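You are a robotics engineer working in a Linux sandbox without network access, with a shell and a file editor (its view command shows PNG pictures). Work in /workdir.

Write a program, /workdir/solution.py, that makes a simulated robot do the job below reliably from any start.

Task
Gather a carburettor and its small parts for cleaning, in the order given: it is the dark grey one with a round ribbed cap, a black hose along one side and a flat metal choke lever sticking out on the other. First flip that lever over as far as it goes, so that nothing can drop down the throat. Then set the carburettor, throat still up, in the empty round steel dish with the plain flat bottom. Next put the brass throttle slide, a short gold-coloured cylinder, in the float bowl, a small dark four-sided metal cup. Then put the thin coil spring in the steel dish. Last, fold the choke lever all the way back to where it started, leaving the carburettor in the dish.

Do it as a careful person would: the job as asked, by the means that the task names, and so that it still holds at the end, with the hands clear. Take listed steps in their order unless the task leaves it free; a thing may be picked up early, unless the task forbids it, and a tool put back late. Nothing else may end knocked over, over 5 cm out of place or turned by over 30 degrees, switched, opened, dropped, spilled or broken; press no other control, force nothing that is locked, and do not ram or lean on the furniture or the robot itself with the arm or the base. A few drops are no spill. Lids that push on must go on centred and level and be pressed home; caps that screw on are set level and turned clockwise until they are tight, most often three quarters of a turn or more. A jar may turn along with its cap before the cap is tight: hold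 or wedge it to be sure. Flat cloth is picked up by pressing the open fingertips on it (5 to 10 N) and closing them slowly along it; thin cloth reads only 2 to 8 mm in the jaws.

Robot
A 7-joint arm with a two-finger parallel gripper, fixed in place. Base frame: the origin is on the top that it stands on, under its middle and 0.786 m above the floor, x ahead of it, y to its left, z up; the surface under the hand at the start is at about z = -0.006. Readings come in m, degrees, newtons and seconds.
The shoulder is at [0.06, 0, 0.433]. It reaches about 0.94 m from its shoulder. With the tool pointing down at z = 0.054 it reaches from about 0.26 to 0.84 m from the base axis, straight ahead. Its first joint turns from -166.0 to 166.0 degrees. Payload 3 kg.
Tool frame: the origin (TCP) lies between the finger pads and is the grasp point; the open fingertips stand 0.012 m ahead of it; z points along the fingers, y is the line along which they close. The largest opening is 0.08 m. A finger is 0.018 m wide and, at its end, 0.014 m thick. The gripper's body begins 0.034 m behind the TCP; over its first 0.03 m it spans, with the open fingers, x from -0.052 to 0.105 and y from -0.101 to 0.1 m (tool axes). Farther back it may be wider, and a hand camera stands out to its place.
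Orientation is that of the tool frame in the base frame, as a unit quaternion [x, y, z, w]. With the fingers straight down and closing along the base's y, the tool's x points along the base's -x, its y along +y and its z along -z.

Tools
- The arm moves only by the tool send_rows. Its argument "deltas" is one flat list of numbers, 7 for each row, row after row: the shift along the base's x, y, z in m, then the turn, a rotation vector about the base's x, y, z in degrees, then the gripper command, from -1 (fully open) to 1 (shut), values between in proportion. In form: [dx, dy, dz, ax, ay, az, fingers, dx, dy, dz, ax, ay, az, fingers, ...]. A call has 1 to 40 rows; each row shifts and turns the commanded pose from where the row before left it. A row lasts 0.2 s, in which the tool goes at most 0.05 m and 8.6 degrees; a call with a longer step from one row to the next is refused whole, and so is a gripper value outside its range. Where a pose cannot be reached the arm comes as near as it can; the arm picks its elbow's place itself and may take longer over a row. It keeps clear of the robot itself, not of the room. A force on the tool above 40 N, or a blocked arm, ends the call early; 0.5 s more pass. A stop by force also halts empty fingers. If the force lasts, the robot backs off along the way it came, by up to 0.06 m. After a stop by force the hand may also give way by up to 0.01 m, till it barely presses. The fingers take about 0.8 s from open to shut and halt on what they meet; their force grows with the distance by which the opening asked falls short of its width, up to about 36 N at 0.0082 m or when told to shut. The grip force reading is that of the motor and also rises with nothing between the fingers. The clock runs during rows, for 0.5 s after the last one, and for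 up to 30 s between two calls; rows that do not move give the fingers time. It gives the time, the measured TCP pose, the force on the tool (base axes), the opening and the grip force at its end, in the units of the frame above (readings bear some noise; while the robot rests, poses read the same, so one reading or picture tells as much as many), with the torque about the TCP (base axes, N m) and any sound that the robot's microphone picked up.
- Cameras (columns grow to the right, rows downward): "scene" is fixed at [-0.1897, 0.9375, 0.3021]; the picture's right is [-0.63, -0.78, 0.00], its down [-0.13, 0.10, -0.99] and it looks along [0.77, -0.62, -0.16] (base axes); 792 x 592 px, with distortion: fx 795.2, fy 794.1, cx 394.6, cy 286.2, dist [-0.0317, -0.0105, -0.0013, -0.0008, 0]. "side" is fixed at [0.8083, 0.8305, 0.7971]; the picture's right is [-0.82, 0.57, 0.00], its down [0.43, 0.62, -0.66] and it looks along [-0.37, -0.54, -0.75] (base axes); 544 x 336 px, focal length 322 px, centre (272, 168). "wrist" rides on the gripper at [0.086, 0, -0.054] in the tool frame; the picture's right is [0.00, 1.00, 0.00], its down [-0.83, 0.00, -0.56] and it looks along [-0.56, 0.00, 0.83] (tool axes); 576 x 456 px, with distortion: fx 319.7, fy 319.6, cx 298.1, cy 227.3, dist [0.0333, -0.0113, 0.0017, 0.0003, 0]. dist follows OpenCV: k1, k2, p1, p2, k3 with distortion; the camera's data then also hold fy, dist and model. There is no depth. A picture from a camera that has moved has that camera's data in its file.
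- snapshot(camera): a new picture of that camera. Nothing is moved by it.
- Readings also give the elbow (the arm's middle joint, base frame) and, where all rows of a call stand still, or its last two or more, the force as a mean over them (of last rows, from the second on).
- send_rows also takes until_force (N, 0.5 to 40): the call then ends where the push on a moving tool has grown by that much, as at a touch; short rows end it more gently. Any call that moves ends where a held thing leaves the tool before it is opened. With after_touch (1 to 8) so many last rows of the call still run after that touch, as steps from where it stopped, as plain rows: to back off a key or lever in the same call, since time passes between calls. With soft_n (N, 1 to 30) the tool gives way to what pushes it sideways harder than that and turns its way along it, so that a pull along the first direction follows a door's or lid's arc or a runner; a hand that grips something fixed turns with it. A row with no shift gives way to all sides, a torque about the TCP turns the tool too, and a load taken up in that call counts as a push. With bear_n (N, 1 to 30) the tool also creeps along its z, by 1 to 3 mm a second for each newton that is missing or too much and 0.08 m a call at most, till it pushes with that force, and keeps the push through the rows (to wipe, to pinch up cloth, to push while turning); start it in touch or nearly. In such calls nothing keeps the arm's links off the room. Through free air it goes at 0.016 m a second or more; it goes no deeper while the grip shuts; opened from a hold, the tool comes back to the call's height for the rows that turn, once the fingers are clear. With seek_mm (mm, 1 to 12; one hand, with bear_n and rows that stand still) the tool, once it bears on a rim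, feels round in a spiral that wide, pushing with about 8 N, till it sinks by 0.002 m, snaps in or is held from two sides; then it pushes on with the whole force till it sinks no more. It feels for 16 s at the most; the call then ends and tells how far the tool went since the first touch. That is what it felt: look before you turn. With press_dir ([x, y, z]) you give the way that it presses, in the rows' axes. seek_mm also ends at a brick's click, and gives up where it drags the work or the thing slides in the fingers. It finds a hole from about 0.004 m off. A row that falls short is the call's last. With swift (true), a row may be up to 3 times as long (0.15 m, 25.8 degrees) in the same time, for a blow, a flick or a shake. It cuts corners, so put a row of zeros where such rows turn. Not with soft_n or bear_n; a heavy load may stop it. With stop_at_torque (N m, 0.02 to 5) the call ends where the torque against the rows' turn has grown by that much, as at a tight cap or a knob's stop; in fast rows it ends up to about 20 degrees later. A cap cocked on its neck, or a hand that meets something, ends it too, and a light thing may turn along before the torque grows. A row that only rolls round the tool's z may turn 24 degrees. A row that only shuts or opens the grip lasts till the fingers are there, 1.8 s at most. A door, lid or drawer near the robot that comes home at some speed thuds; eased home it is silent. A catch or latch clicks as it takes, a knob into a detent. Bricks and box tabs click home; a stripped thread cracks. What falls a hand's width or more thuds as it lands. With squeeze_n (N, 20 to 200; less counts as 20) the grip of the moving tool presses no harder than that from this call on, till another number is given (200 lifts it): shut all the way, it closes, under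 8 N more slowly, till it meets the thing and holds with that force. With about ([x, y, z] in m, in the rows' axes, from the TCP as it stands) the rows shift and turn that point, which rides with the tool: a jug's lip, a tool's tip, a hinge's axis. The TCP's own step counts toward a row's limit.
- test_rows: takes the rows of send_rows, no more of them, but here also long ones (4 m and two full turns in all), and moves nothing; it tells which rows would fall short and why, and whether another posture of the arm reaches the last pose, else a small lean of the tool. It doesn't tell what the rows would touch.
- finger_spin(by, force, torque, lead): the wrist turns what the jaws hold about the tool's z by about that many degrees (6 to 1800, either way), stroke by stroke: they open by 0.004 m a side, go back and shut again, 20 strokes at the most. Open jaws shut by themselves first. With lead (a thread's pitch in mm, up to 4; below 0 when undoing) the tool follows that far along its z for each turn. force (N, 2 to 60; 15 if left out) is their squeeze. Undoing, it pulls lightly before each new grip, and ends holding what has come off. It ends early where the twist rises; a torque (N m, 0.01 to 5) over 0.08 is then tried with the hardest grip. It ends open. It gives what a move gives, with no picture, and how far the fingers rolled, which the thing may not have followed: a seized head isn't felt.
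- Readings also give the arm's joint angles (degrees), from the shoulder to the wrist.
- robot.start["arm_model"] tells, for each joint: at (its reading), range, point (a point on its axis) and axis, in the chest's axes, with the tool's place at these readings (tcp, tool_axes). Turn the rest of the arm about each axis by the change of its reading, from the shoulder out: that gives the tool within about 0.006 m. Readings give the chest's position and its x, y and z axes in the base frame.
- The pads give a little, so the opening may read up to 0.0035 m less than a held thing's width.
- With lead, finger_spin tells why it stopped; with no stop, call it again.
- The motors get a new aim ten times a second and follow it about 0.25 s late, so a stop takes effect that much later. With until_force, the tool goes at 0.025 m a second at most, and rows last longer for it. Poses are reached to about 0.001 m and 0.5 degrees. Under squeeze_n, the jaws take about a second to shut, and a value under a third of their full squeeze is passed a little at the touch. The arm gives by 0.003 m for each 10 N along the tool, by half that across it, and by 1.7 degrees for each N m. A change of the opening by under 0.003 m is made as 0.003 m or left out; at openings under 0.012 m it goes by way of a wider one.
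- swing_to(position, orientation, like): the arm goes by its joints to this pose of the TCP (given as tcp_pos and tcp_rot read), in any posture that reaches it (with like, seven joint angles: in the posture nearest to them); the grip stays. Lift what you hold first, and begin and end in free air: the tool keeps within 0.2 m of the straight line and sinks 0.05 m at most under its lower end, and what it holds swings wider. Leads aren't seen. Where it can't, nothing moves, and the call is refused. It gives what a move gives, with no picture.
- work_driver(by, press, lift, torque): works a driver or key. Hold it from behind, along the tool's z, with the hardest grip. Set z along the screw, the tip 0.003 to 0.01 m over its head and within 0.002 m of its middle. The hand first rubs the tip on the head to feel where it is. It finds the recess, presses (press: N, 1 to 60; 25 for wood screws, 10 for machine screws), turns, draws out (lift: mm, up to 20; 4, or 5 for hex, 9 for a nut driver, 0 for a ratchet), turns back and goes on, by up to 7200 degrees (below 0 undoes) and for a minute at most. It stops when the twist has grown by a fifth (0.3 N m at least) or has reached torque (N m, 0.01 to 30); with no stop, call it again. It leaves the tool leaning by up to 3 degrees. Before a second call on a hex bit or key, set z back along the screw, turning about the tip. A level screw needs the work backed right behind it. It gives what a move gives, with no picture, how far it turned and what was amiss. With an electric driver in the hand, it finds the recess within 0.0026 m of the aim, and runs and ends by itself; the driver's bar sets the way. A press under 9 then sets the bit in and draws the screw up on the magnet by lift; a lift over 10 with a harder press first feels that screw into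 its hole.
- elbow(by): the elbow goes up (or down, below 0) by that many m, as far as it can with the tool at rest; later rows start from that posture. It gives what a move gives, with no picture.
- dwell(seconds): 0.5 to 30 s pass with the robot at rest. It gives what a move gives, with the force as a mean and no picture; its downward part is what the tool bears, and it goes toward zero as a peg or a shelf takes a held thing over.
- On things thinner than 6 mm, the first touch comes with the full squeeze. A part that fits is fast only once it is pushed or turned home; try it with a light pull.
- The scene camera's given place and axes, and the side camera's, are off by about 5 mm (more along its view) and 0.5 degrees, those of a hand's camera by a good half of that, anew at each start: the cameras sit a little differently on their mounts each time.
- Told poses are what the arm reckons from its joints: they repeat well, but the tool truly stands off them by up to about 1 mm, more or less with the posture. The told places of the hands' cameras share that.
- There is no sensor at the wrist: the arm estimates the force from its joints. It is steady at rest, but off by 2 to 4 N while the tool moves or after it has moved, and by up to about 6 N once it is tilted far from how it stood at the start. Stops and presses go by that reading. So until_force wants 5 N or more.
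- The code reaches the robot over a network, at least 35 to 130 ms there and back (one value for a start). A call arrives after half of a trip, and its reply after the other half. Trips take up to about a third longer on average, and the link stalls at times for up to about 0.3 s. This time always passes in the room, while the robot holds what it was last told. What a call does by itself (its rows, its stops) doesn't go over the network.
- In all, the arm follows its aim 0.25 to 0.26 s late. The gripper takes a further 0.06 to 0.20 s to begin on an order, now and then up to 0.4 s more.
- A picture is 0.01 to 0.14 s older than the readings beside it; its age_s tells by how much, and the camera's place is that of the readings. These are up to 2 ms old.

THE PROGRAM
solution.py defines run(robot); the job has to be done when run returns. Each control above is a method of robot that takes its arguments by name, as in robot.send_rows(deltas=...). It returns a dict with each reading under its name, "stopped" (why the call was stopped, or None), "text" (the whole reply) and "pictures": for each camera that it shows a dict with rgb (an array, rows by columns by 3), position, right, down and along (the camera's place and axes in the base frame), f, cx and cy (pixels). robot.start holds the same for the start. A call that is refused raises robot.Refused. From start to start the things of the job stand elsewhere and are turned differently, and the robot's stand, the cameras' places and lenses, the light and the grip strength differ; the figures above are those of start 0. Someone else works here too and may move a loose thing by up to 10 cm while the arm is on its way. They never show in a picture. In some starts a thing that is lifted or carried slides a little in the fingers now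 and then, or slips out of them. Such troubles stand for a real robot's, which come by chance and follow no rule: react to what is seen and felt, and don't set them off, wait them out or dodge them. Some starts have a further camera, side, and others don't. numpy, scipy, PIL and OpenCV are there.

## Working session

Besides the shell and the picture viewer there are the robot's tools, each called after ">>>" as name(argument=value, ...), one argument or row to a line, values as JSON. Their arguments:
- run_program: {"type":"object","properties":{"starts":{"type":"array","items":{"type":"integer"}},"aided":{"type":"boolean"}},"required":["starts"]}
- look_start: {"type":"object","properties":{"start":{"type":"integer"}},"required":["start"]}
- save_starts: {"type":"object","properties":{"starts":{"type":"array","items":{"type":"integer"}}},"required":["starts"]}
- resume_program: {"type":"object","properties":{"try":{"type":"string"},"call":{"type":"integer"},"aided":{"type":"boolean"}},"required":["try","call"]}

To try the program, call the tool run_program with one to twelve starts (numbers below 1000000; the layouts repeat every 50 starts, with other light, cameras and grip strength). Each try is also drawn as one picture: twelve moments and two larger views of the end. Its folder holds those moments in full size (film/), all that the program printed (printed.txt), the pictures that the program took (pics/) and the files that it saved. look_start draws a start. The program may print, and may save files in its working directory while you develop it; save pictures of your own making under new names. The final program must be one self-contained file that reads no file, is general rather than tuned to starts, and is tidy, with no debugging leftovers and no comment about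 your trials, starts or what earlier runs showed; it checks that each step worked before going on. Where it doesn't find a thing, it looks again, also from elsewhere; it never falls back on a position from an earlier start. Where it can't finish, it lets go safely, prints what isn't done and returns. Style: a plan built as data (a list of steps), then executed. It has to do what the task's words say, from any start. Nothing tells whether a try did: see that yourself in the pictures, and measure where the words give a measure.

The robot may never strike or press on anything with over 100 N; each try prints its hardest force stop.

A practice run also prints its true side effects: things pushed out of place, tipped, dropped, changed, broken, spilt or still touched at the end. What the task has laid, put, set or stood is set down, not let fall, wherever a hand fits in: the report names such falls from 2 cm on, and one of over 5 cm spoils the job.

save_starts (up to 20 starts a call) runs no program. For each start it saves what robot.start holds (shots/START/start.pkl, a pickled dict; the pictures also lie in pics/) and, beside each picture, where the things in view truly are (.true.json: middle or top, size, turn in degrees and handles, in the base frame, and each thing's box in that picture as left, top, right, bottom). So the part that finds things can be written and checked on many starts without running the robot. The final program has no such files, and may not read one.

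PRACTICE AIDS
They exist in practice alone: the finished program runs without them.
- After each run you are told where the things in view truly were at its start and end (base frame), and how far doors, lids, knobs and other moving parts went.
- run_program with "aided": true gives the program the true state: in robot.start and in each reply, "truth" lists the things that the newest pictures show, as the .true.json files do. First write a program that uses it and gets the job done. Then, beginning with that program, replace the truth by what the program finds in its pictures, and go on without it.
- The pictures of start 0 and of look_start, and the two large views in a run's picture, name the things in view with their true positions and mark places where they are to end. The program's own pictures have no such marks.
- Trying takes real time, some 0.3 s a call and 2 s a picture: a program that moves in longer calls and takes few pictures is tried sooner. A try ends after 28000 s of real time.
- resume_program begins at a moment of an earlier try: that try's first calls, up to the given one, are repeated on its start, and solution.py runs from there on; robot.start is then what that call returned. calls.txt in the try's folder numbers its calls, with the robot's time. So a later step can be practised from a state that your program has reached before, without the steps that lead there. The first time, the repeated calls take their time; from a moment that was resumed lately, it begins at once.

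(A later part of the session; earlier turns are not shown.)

>>> run_program(
  starts=[100,101,112,114,115,127,138,139],
)

```text
start 100: the program ran to its end; ended at 173 s after 126 calls; force stops 0; side effects: none; picture: runs/021_start100/film.png
truly, at the start (base frame, m): choke lever middle [0.492, 0.343, 0.047], turned to 0.0 degrees (shut 0.0, open 50.0); lever-choke carburettor middle [0.48, 0.304, 0.026], turned -139.0 degrees; steel parts dish middle [0.533, 0.599, 0.011], turned 42.0 degrees; brass throttle slide middle [0.374, 0.003, -0.001], turned 132.0 degrees; large float bowl middle [0.335, 0.126, 0.002], turned -69.0 degrees; throttle spring middle [0.488, 0.184, -0.004], turned 120.0 degrees; idle screw middle [0.437, 0.308, 0.03], turned to 0.0 degrees (shut 0.0, open 720.0); ribbed carburettor cap middle [0.442, 0.345, 0.022], turned -139.0 degrees; choke plate middle [0.481, 0.296, 0.047], turned to 0.0 degrees (shut 0.0, open 85.0)
truly, at the end (base frame, m): choke lever middle [0.504, 0.609, 0.061], turned to 0.0 degrees (shut 0.0, open 50.0); lever-choke carburettor middle [0.539, 0.589, 0.04], turned -62.0 degrees; steel parts dish middle [0.533, 0.6, 0.011], turned 41.0 degrees; brass throttle slide middle [0.336, 0.125, 0.002], turned -69.0 degrees; large float bowl middle [0.336, 0.126, 0.002], turned -69.0 degrees; throttle spring middle [0.516, 0.625, 0.009], turned -138.0 degrees; choke plate middle [0.547, 0.588, 0.061], turned to 0.0 degrees (shut 0.0, open 85.0); idle screw middle [0.525, 0.547, 0.044], turned to 0.0 degrees (shut 0.0, open 720.0); slide in the throat middle [0.537, 0.584, 0.036], slid to 0.0 (shut 0.0, open 0.001); ribbed carburettor cap middle [0.49, 0.561, 0.036], turned -62.0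 degrees; wire brush middle [0.837, 0.503, 0.01], turned -136.0 degrees; small cleaning brush middle [0.91, 0.48, -0.001], turned -131.0 degrees
truly, parts that move: choke lever turns from 0 (shut) to 50 (open) degrees: 0 at the start, 0 to 50 on the way, 0 at the end; idle screw turns from 0 (shut) to 720 (open) degrees: 0 at the start, 0 to 0 on the way, 0 at the end; choke plate turns from 0 (shut) to 85 (open) degrees: 0 at the start, 0 to 85 on the way, 0 at the end; slide in the throat slides from 0 (shut) to 1 (open) mm: 0 at the start, 0 to 0 on the way, 0 at the end
All steps are done.

start 101: the program ran to its end; ended at 182 s after 150 calls; force stops 0; side effects: none; picture: runs/021_start101/film.png
truly, at the start (base frame, m): choke lever middle [0.331, 0.35, 0.056], turned to 0.0 degrees (shut 0.0, open 50.0); lever-choke carburettor middle [0.31, 0.385, 0.035], turned 89.0 degrees; steel parts dish middle [0.397, 0.159, 0.02], turned 175.0 degrees; brass throttle slide middle [0.22, 0.63, 0.007], turned 99.0 degrees; large float bowl middle [0.37, 0.566, 0.011], turned -78.0 degrees; throttle spring middle [0.235, 0.748, 0.004], turned 78.0 degrees; ribbed carburettor cap middle [0.366, 0.386, 0.031], turned 89.0 degrees; idle screw middle [0.342, 0.414, 0.039], turned to 0.0 degrees (shut 0.0, open 720.0)
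truly, at the end (base frame, m): choke lever middle [0.418, 0.137, 0.07], turned to 0.0 degrees (shut 0.0, open 50.0); lever-choke carburettor middle [0.396, 0.171, 0.049], turned 90.0 degrees; steel parts dish middle [0.396, 0.158, 0.02], turned 174.0 degrees; brass throttle slide middle [0.369, 0.565, 0.01], turned 103.0 degrees; large float bowl middle [0.37, 0.566, 0.011], turned -78.0 degrees; throttle spring middle [0.395, 0.132, 0.018], turned -158.0 degrees; choke plate middle [0.39, 0.175, 0.07], turned to 0.0 degrees (shut 0.0, open 85.0); idle screw middle [0.428, 0.201, 0.053], turned to 0.0 degrees (shut 0.0, open 720.0); slide in the throat middle [0.4, 0.174, 0.045], slid to 0.0 (shut 0.0, open 0.001); ribbed carburettor cap middle [0.452, 0.173, 0.045], turned 90.0 degrees; wire brush middle [0.22, -0.014, 0.019], turned 92.0 degrees; small cleaning brush middle [0.154, -0.053, 0.007], turned 97.0 degrees; white wrapping paper middle [0.011, 0.311, 0.019], its own corners [[0.078, 0.242, -0.001], [0.101, 0.369, 0.005], [-0.035, 0.393, 0.04], [-0.066, 0.236, 0.005]], 100% lying open; paper offcut middle [0.064, 0.433, 0.022], its own corners [[0.101, 0.384, 0.015], [0.071, 0.48, -0.001], [0.047, 0.469, 0.018], [0.038, 0.393, 0.056]], 100% lying open
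truly, parts that move: choke lever turns from 0 (shut) to 50 (open) degrees: 0 at the start, 0 to 50 on the way, 0 at the end; idle screw turns from 0 (shut) to 720 (open) degrees: 0 at the start, 0 to 0 on the way, 0 at the end; choke plate turns from 0 (shut) to 85 (open) degrees: 0 at the start, 0 to 85 on the way, 0 at the end; slide in the throat slides from 0 (shut) to 1 (open) mm: 0 at the start, 0 to 0 on the way, 0 at the end
All steps are done.

start 112: the program ran to its end; ended at 181 s after 149 calls; force stops 0; side effects: none; picture: runs/021_start112/film.png
truly, at the start (base frame, m): choke lever middle [0.551, -0.014, 0.049], turned to 0.0 degrees (shut 0.0, open 50.0); lever-choke carburettor middle [0.518, -0.038, 0.028], turned -176.0 degrees; steel parts dish middle [0.703, 0.025, 0.013], turned 178.0 degrees; brass throttle slide middle [0.341, -0.022, 0.0], turned 112.0 degrees; large float bowl middle [0.354, 0.105, 0.004], turned -78.0 degrees; throttle spring middle [0.184, -0.169, -0.003], turned -53.0 degrees; choke plate middle [0.515, -0.044, 0.049], turned to 0.0 degrees (shut 0.0, open 85.0); slide in the throat middle [0.515, -0.035, 0.024], slid to 0.0 (shut 0.0, open 0.001); idle screw middle [0.486, -0.008, 0.032], turned to 0.0 degrees (shut 0.0, open 720.0); ribbed carburettor cap middle [0.513, 0.018, 0.024], turned -176.0 degrees; paper offcut middle [0.489, -0.286, 0.016], its own corners [[0.534, -0.246, 0.008], [0.441, -0.283, -0.008], [0.454, -0.306, 0.012], [0.53, -0.31, 0.049]], 100% lying open; clutch pulley middle [0.529, -0.335, 0.013], turned -176.0 degrees; white wrapping paper middle [0.615, -0.33, 0.012], its own corners [[0.678, -0.258, -0.008], [0.55, -0.245, -0.001], [0.537, -0.382, 0.033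], [0.696, -0.401, -0.002]], 100% lying open
truly, at the end (base frame, m): choke lever middle [0.724, 0.047, 0.063], turned to 0.0 degrees (shut 0.0, open 50.0); lever-choke carburettor middle [0.692, 0.023, 0.042], turned -175.0 degrees; steel parts dish middle [0.703, 0.024, 0.013], turned 176.0 degrees; brass throttle slide middle [0.354, 0.106, 0.004], turned -77.0 degrees; large float bowl middle [0.354, 0.105, 0.004], turned -78.0 degrees; throttle spring middle [0.75, 0.038, 0.011], turned 105.0 degrees; choke plate middle [0.688, 0.016, 0.063], turned to 0.0 degrees (shut 0.0, open 85.0); idle screw middle [0.659, 0.052, 0.046], turned to 0.0 degrees (shut 0.0, open 720.0); slide in the throat middle [0.688, 0.026, 0.038], slid to 0.0 (shut 0.0, open 0.001); ribbed carburettor cap middle [0.685, 0.078, 0.038], turned -175.0 degrees; wire brush middle [0.923, -0.097, 0.012], turned -173.0 degrees; small cleaning brush middle [0.967, -0.159, 0.0], turned -168.0 degrees; white wrapping paper middle [0.615, -0.33, 0.012], its own corners [[0.678, -0.258, -0.008], [0.55, -0.245, -0.001], [0.537, -0.382, 0.033], [0.696, -0.401, -0.002]], 100% lying open; paper offcut middle [0.489, -0.286, 0.016], its own corners [[0.534, -0.246, 0.008], [0.441, -0.283, -0.008], [0.454, -0.306, 0.012], [0.53, -0.31, 0.049]], 100% lying open; clutch pulley middle [0.529, -0.335, 0.013], turned -176.0 degrees
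truly, parts that move: choke lever turns from 0 (shut) to 50 (open) degrees: 0 at the start, 0 to 50 on the way, 0 at the end; choke plate turns from 0 (shut) to 85 (open) degrees: 0 at the start, 0 to 85 on the way, 0 at the end; slide in the throat slides from 0 (shut) to 1 (open) mm: 0 at the start, 0 to 0 on the way, 0 at the end; idle screw turns from 0 (shut) to 720 (open) degrees: 0 at the start, 0 to 0 on the way, 0 at the end
All steps are done.

start 114: the program ran to its end; ended at 178 s after 144 calls; force stops 0; side effects: none; picture: runs/021_start114/film.png
truly, at the start (base frame, m): choke lever middle [0.336, 0.353, 0.053], turned to 0.0 degrees (shut 0.0, open 50.0); lever-choke carburettor middle [0.314, 0.387, 0.032], turned 91.0 degrees; steel parts dish middle [0.403, 0.086, 0.017], turned 109.0 degrees; brass throttle slide middle [0.298, 0.746, 0.004], turned 76.0 degrees; large float bowl middle [0.461, 0.532, 0.008], turned -148.0 degrees; throttle spring middle [0.107, 0.66, 0.001], turned -76.0 degrees; choke plate middle [0.308, 0.391, 0.053], turned to 0.0 degrees (shut 0.0, open 85.0); idle screw middle [0.345, 0.418, 0.036], turned to 0.0 degrees (shut 0.0, open 720.0); paper offcut middle [0.067, 0.429, 0.02], its own corners [[0.105, 0.382, 0.012], [0.073, 0.477, -0.004], [0.049, 0.465, 0.016], [0.042, 0.389, 0.053]], 100% lying open; ribbed carburettor cap middle [0.37, 0.39, 0.028], turned 91.0 degrees; white wrapping paper middle [0.017, 0.306, 0.016], its own corners [[0.086, 0.239, -0.004], [0.106, 0.366, 0.003], [-0.031, 0.387, 0.037], [-0.058, 0.229, 0.002]], 100% lying open; clutch pulley middle [0.016, 0.391, 0.018], turned 91.0 degrees; variator ramp plate middle [-0.121, 0.311, 0.003], turned 99.0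 degrees; wire brush middle [0.234, -0.014, 0.016], turned 94.0 degrees
truly, at the end (base frame, m): choke lever middle [0.426, 0.066, 0.067], turned to 0.0 degrees (shut 0.0, open 50.0); lever-choke carburettor middle [0.403, 0.099, 0.046], turned 92.0 degrees; steel parts dish middle [0.402, 0.086, 0.017], turned 107.0 degrees; brass throttle slide middle [0.461, 0.531, 0.008], turned 31.0 degrees; large float bowl middle [0.461, 0.532, 0.008], turned -148.0 degrees; throttle spring middle [0.411, 0.037, 0.015], turned 9.0 degrees; choke plate middle [0.396, 0.103, 0.067], turned to 0.0 degrees (shut 0.0, open 85.0); idle screw middle [0.433, 0.131, 0.05], turned to 0.0 degrees (shut 0.0, open 720.0); slide in the throat middle [0.406, 0.103, 0.042], slid to -0.0 (shut 0.0, open 0.001); ribbed carburettor cap middle [0.459, 0.104, 0.042], turned 92.0 degrees; wire brush middle [0.234, -0.014, 0.016], turned 94.0 degrees; small cleaning brush middle [0.17, -0.055, 0.004], turned 99.0 degrees
truly, parts that move: choke lever turns from 0 (shut) to 50 (open) degrees: 0 at the start, 0 to 50 on the way, 0 at the end; choke plate turns from 0 (shut) to 85 (open) degrees: 0 at the start, 0 to 85 on the way, 0 at the end; idle screw turns from 0 (shut) to 720 (open) degrees: 0 at the start, 0 to 0 on the way, 0 at the end; slide in the throat slides from 0 (shut) to 1 (open) mm: 0 at the start, 0 to 0 on the way, -0 at the end
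All steps are done.

start 115: the program ran to its end; ended at 178 s after 143 calls; force stops 0; side effects: none; picture: runs/021_start115/film.png
truly, at the start (base frame, m): choke lever middle [0.464, 0.372, 0.047], turned to 0.0 degrees (shut 0.0, open 50.0); lever-choke carburettor middle [0.456, 0.332, 0.026], turned -134.0 degrees; steel parts dish middle [0.525, 0.512, 0.011], turned -151.0 degrees; brass throttle slide middle [0.651, 0.275, -0.001], turned 30.0 degrees; large float bowl middle [0.245, 0.273, 0.002], turned 125.0 degrees; throttle spring middle [0.561, -0.167, -0.004], turned 61.0 degrees; choke plate middle [0.458, 0.324, 0.047], turned to 0.0 degrees (shut 0.0, open 85.0); slide in the throat middle [0.452, 0.332, 0.022], slid to 0.0 (shut 0.0, open 0.001); paper offcut middle [0.603, 0.129, 0.014], its own corners [[0.609, 0.189, 0.006], [0.566, 0.099, -0.01], [0.591, 0.091, 0.01], [0.649, 0.14, 0.048]], 100% lying open; ribbed carburettor cap middle [0.414, 0.369, 0.022], turned -134.0 degrees; clutch pulley middle [0.666, 0.12, 0.012], turned -134.0 degrees; white wrapping paper middle [0.725, 0.182, 0.01], its own corners [[0.723, 0.278, -0.01], [0.62, 0.201, -0.003], [0.703, 0.09, 0.032], [0.833, 0.184, -0.003]], 100% lying open; variator ramp plate middle [0.82, 0.082, -0.003], turned -126.0 degrees
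truly, at the end (base frame, m): choke lever middle [0.523, 0.543, 0.061], turned to 0.0 degrees (shut 0.0, open 50.0); lever-choke carburettor middle [0.515, 0.503, 0.04], turned -133.0 degrees; steel parts dish middle [0.525, 0.512, 0.011], turned -151.0 degrees; brass throttle slide middle [0.245, 0.273, 0.002], turned 125.0 degrees; large float bowl middle [0.245, 0.273, 0.002], turned 125.0 degrees; throttle spring middle [0.547, 0.553, 0.009], turned 151.0 degrees; choke plate middle [0.517, 0.496, 0.061], turned to 0.0 degrees (shut 0.0, open 85.0); idle screw middle [0.471, 0.503, 0.044], turned to 0.0 degrees (shut 0.0, open 720.0); slide in the throat middle [0.51, 0.503, 0.036], slid to 0.0 (shut 0.0, open 0.001); ribbed carburettor cap middle [0.473, 0.54, 0.036], turned -133.0 degrees; wire brush middle [0.794, 0.562, 0.01], turned -131.0 degrees; small cleaning brush middle [0.869, 0.546, -0.001], turned -126.0 degrees; paper offcut middle [0.603, 0.129, 0.014], its own corners [[0.609, 0.189, 0.006], [0.566, 0.099, -0.01], [0.591, 0.091, 0.01], [0.649, 0.14, 0.048]], 100% lying open; white wrapping paper middle [0.725, 0.182, 0.01], its own corners [[0.723, 0.278, -0.01], [0.62, 0.201, -0.003], [0.703, 0.09, 0.032], [0.833, 0.184, -0.003]], 100% lying open; clutch pulley middle [0.666, 0.12, 0.012], turned -134.0 degrees
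truly, parts that move: choke lever turns from 0 (shut) to 50 (open) degrees: 0 at the start, 0 to 50 on the way, 0 at the end; choke plate turns from 0 (shut) to 85 (open) degrees: 0 at the start, 0 to 85 on the way, 0 at the end; slide in the throat slides from 0 (shut) to 1 (open) mm: 0 at the start, 0 to 0 on the way, 0 at the end; idle screw turns from 0 (shut) to 720 (open) degrees: 0 at the start, 0 to 0 on the way, 0 at the end; throttle drum turns from 0 (shut) to 75 (open) degrees: -0 at the start, -0 to -0 on the way, -0 at the end
All steps are done.

start 127: the program ran to its end; ended at 149 s after 128 calls; force stops 0; side effects: none; picture: runs/021_start127/film.png
truly, at the start (base frame, m): choke lever middle [0.358, 0.316, 0.052], turned to 0.0 degrees (shut 0.0, open 50.0); lever-choke carburettor middle [0.338, 0.351, 0.031], turned 88.0 degrees; steel parts dish middle [0.46, 0.185, 0.016], turned -60.0 degrees; brass throttle slide middle [0.241, 0.659, 0.003], turned 60.0 degrees; large float bowl middle [0.393, 0.46, 0.007], turned -76.0 degrees; throttle spring middle [0.277, 0.581, 0.0], turned 97.0 degrees; choke plate middle [0.332, 0.356, 0.052], turned to 0.0 degrees (shut 0.0, open 85.0); idle screw middle [0.371, 0.38, 0.035], turned to 0.0 degrees (shut 0.0, open 720.0); slide in the throat middle [0.341, 0.354, 0.027], slid to 0.0 (shut 0.0, open 0.001); ribbed carburettor cap middle [0.394, 0.351, 0.027], turned 88.0 degrees; paper offcut middle [0.094, 0.406, 0.019], its own corners [[0.129, 0.357, 0.011], [0.102, 0.453, -0.005], [0.078, 0.442, 0.015], [0.066, 0.367, 0.052]], 100% lying open; clutch pulley middle [0.041, 0.37, 0.017], turned 88.0 degrees; white wrapping paper middle [0.037, 0.285, 0.015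], its own corners [[0.102, 0.215, -0.005], [0.129, 0.341, 0.002], [-0.007, 0.368, 0.036], [-0.042, 0.212, 0.001]], 100% lying open
truly, at the end (base frame, m): choke lever middle [0.482, 0.164, 0.066], turned to 0.0 degrees (shut 0.0, open 50.0); lever-choke carburettor middle [0.46, 0.198, 0.045], turned 92.0 degrees; steel parts dish middle [0.46, 0.185, 0.016], turned -60.0 degrees; brass throttle slide middle [0.393, 0.461, 0.007], turned 103.0 degrees; large float bowl middle [0.393, 0.46, 0.007], turned -76.0 degrees; throttle spring middle [0.462, 0.154, 0.014], turned 12.0 degrees; choke plate middle [0.453, 0.201, 0.066], turned to 0.0 degrees (shut 0.0, open 85.0); idle screw middle [0.49, 0.229, 0.049], turned to 0.0 degrees (shut 0.0, open 720.0); slide in the throat middle [0.463, 0.201, 0.041], slid to -0.0 (shut 0.0, open 0.001); ribbed carburettor cap middle [0.516, 0.201, 0.041], turned 92.0 degrees; wire brush middle [0.238, -0.045, 0.015], turned 91.0 degrees; paper offcut middle [0.094, 0.406, 0.019], its own corners [[0.129, 0.357, 0.011], [0.102, 0.453, -0.005], [0.078, 0.442, 0.015], [0.066, 0.367, 0.052]], 100% lying open; small cleaning brush middle [0.171, -0.083, 0.003], turned 96.0 degrees
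truly, parts that move: choke lever turns from 0 (shut) to 50 (open) degrees: 0 at the start, 0 to 50 on the way, 0 at the end; choke plate turns from 0 (shut) to 85 (open) degrees: 0 at the start, 0 to 85 on the way, 0 at the end; idle screw turns from 0 (shut) to 720 (open) degrees: 0 at the start, 0 to 0 on the way, 0 at the end; slide in the throat slides from 0 (shut) to 1 (open) mm: 0 at the start, 0 to 0 on the way, -0 at the end
All steps are done.

start 138: the program ran to its end; ended at 179 s after 144 calls; force stops 0; side effects: none; picture: runs/021_start138/film.png
truly, at the start (base frame, m): choke lever middle [0.345, 0.394, 0.05], turned to 0.0 degrees (shut 0.0, open 50.0); lever-choke carburettor middle [0.323, 0.428, 0.029], turned 91.0 degrees; steel parts dish middle [0.488, 0.017, 0.014], turned 176.0 degrees; brass throttle slide middle [0.285, 0.328, 0.001], turned -25.0 degrees; large float bowl middle [0.283, 0.547, 0.005], turned -99.0 degrees; throttle spring middle [0.15, 0.622, -0.002], turned 71.0 degrees; choke plate middle [0.317, 0.432, 0.05], turned to 0.0 degrees (shut 0.0, open 85.0); paper offcut middle [0.077, 0.471, 0.017], its own corners [[0.114, 0.423, 0.009], [0.082, 0.518, -0.007], [0.059, 0.506, 0.013], [0.051, 0.431, 0.05]], 100% lying open; idle screw middle [0.354, 0.458, 0.033], turned to 0.0 degrees (shut 0.0, open 720.0); clutch pulley middle [0.025, 0.433, 0.014], turned 91.0 degrees; ribbed carburettor cap middle [0.379, 0.43, 0.025], turned 91.0 degrees; white wrapping paper middle [0.026, 0.347, 0.013], its own corners [[0.094, 0.281, -0.007], [0.115, 0.407, -0.001], [-0.022, 0.428, 0.034], [-0.05, 0.271, -0.001]], 100% lying open; variator ramp plate middle [-0.112, 0.353, -0.001], turned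 99.0 degrees
truly, at the end (base frame, m): choke lever middle [0.51, -0.004, 0.064], turned to 0.0 degrees (shut 0.0, open 50.0); lever-choke carburettor middle [0.487, 0.03, 0.043], turned 91.0 degrees; steel parts dish middle [0.487, 0.017, 0.014], turned 175.0 degrees; brass throttle slide middle [0.284, 0.548, 0.004], turned -99.0 degrees; large float bowl middle [0.283, 0.547, 0.005], turned -99.0 degrees; throttle spring middle [0.494, -0.031, 0.012], turned -174.0 degrees; choke plate middle [0.481, 0.033, 0.064], turned to 0.0 degrees (shut 0.0, open 85.0); idle screw middle [0.518, 0.06, 0.047], turned to 0.0 degrees (shut 0.0, open 720.0); slide in the throat middle [0.491, 0.033, 0.039], slid to -0.0 (shut 0.0, open 0.001); ribbed carburettor cap middle [0.543, 0.033, 0.039], turned 91.0 degrees; wire brush middle [0.242, 0.027, 0.013], turned 94.0 degrees; small cleaning brush middle [0.177, -0.013, 0.001], turned 99.0 degrees
truly, parts that move: choke lever turns from 0 (shut) to 50 (open) degrees: 0 at the start, 0 to 50 on the way, 0 at the end; choke plate turns from 0 (shut) to 85 (open) degrees: 0 at the start, 0 to 85 on the way, 0 at the end; idle screw turns from 0 (shut) to 720 (open) degrees: 0 at the start, 0 to 0 on the way, 0 at the end; slide in the throat slides from 0 (shut) to 1 (open) mm: 0 at the start, 0 to 0 on the way, -0 at the end
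All steps are done.

start 139: the program ran to its end; ended at 186 s after 147 calls; force stops 0; side effects: none; picture: runs/021_start139/film.png
truly, at the start (base frame, m): choke lever middle [0.311, 0.38, 0.051], turned to 0.0 degrees (shut 0.0, open 50.0); lever-choke carburettor middle [0.288, 0.413, 0.029], turned 92.0 degrees; steel parts dish middle [0.363, 0.055, 0.014], turned 105.0 degrees; brass throttle slide middle [0.37, 0.698, 0.002], turned 98.0 degrees; large float bowl middle [0.34, 0.584, 0.005], turned 80.0 degrees; throttle spring middle [0.266, 0.565, -0.001], turned -151.0 degrees; choke plate middle [0.282, 0.417, 0.05], turned to 0.0 degrees (shut 0.0, open 85.0); idle screw middle [0.319, 0.445, 0.033], turned to 0.0 degrees (shut 0.0, open 720.0); slide in the throat middle [0.292, 0.417, 0.025], slid to 0.0 (shut 0.0, open 0.001); ribbed carburettor cap middle [0.344, 0.418, 0.025], turned 92.0 degrees; paper offcut middle [0.041, 0.448, 0.017], its own corners [[0.08, 0.402, 0.01], [0.045, 0.496, -0.006], [0.022, 0.483, 0.013], [0.016, 0.407, 0.051]], 100% lying open; white wrapping paper middle [-0.006, 0.323, 0.013], its own corners [[0.064, 0.259, -0.006], [0.081, 0.386, 0.0], [-0.057, 0.403, 0.035], [-0.079, 0.244, 0.0]], 100% lying open; clutch pulley middle [-0.009, 0.409, 0.015], turned 92.0 degrees; wire brush middle [0.22, 0.01, 0.014], turned 95.0 degrees
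truly, at the end (base frame, m): choke lever middle [0.348, 0.028, 0.065], turned to 0.0 degrees (shut 0.0, open 50.0); lever-choke carburettor middle [0.374, 0.06, 0.043], turned 19.0 degrees; steel parts dish middle [0.363, 0.056, 0.014], turned 103.0 degrees; brass throttle slide middle [0.342, 0.584, 0.005], turned 80.0 degrees; large float bowl middle [0.339, 0.584, 0.005], turned 80.0 degrees; throttle spring middle [0.323, 0.039, 0.013], turned -63.0 degrees; choke plate middle [0.376, 0.067, 0.064], turned to 0.0 degrees (shut 0.0, open 85.0); idle screw middle [0.413, 0.039, 0.047], turned to 0.0 degrees (shut 0.0, open 720.0); slide in the throat middle [0.378, 0.058, 0.039], slid to 0.0 (shut 0.0, open 0.001); ribbed carburettor cap middle [0.394, 0.007, 0.039], turned 19.0 degrees; wire brush middle [0.22, 0.01, 0.014], turned 95.0 degrees; small cleaning brush middle [0.157, -0.032, 0.002], turned 100.0 degrees
truly, parts that move: choke lever turns from 0 (shut) to 50 (open) degrees: 0 at the start, 0 to 50 on the way, 0 at the end; choke plate turns from 0 (shut) to 85 (open) degrees: 0 at the start, 0 to 85 on the way, 0 at the end; idle screw turns from 0 (shut) to 720 (open) degrees: 0 at the start, 0 to 0 on the way, 0 at the end; slide in the throat slides from 0 (shut) to 1 (open) mm: 0 at the start, 0 to 0 on the way, 0 at the end
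All steps are done.
```

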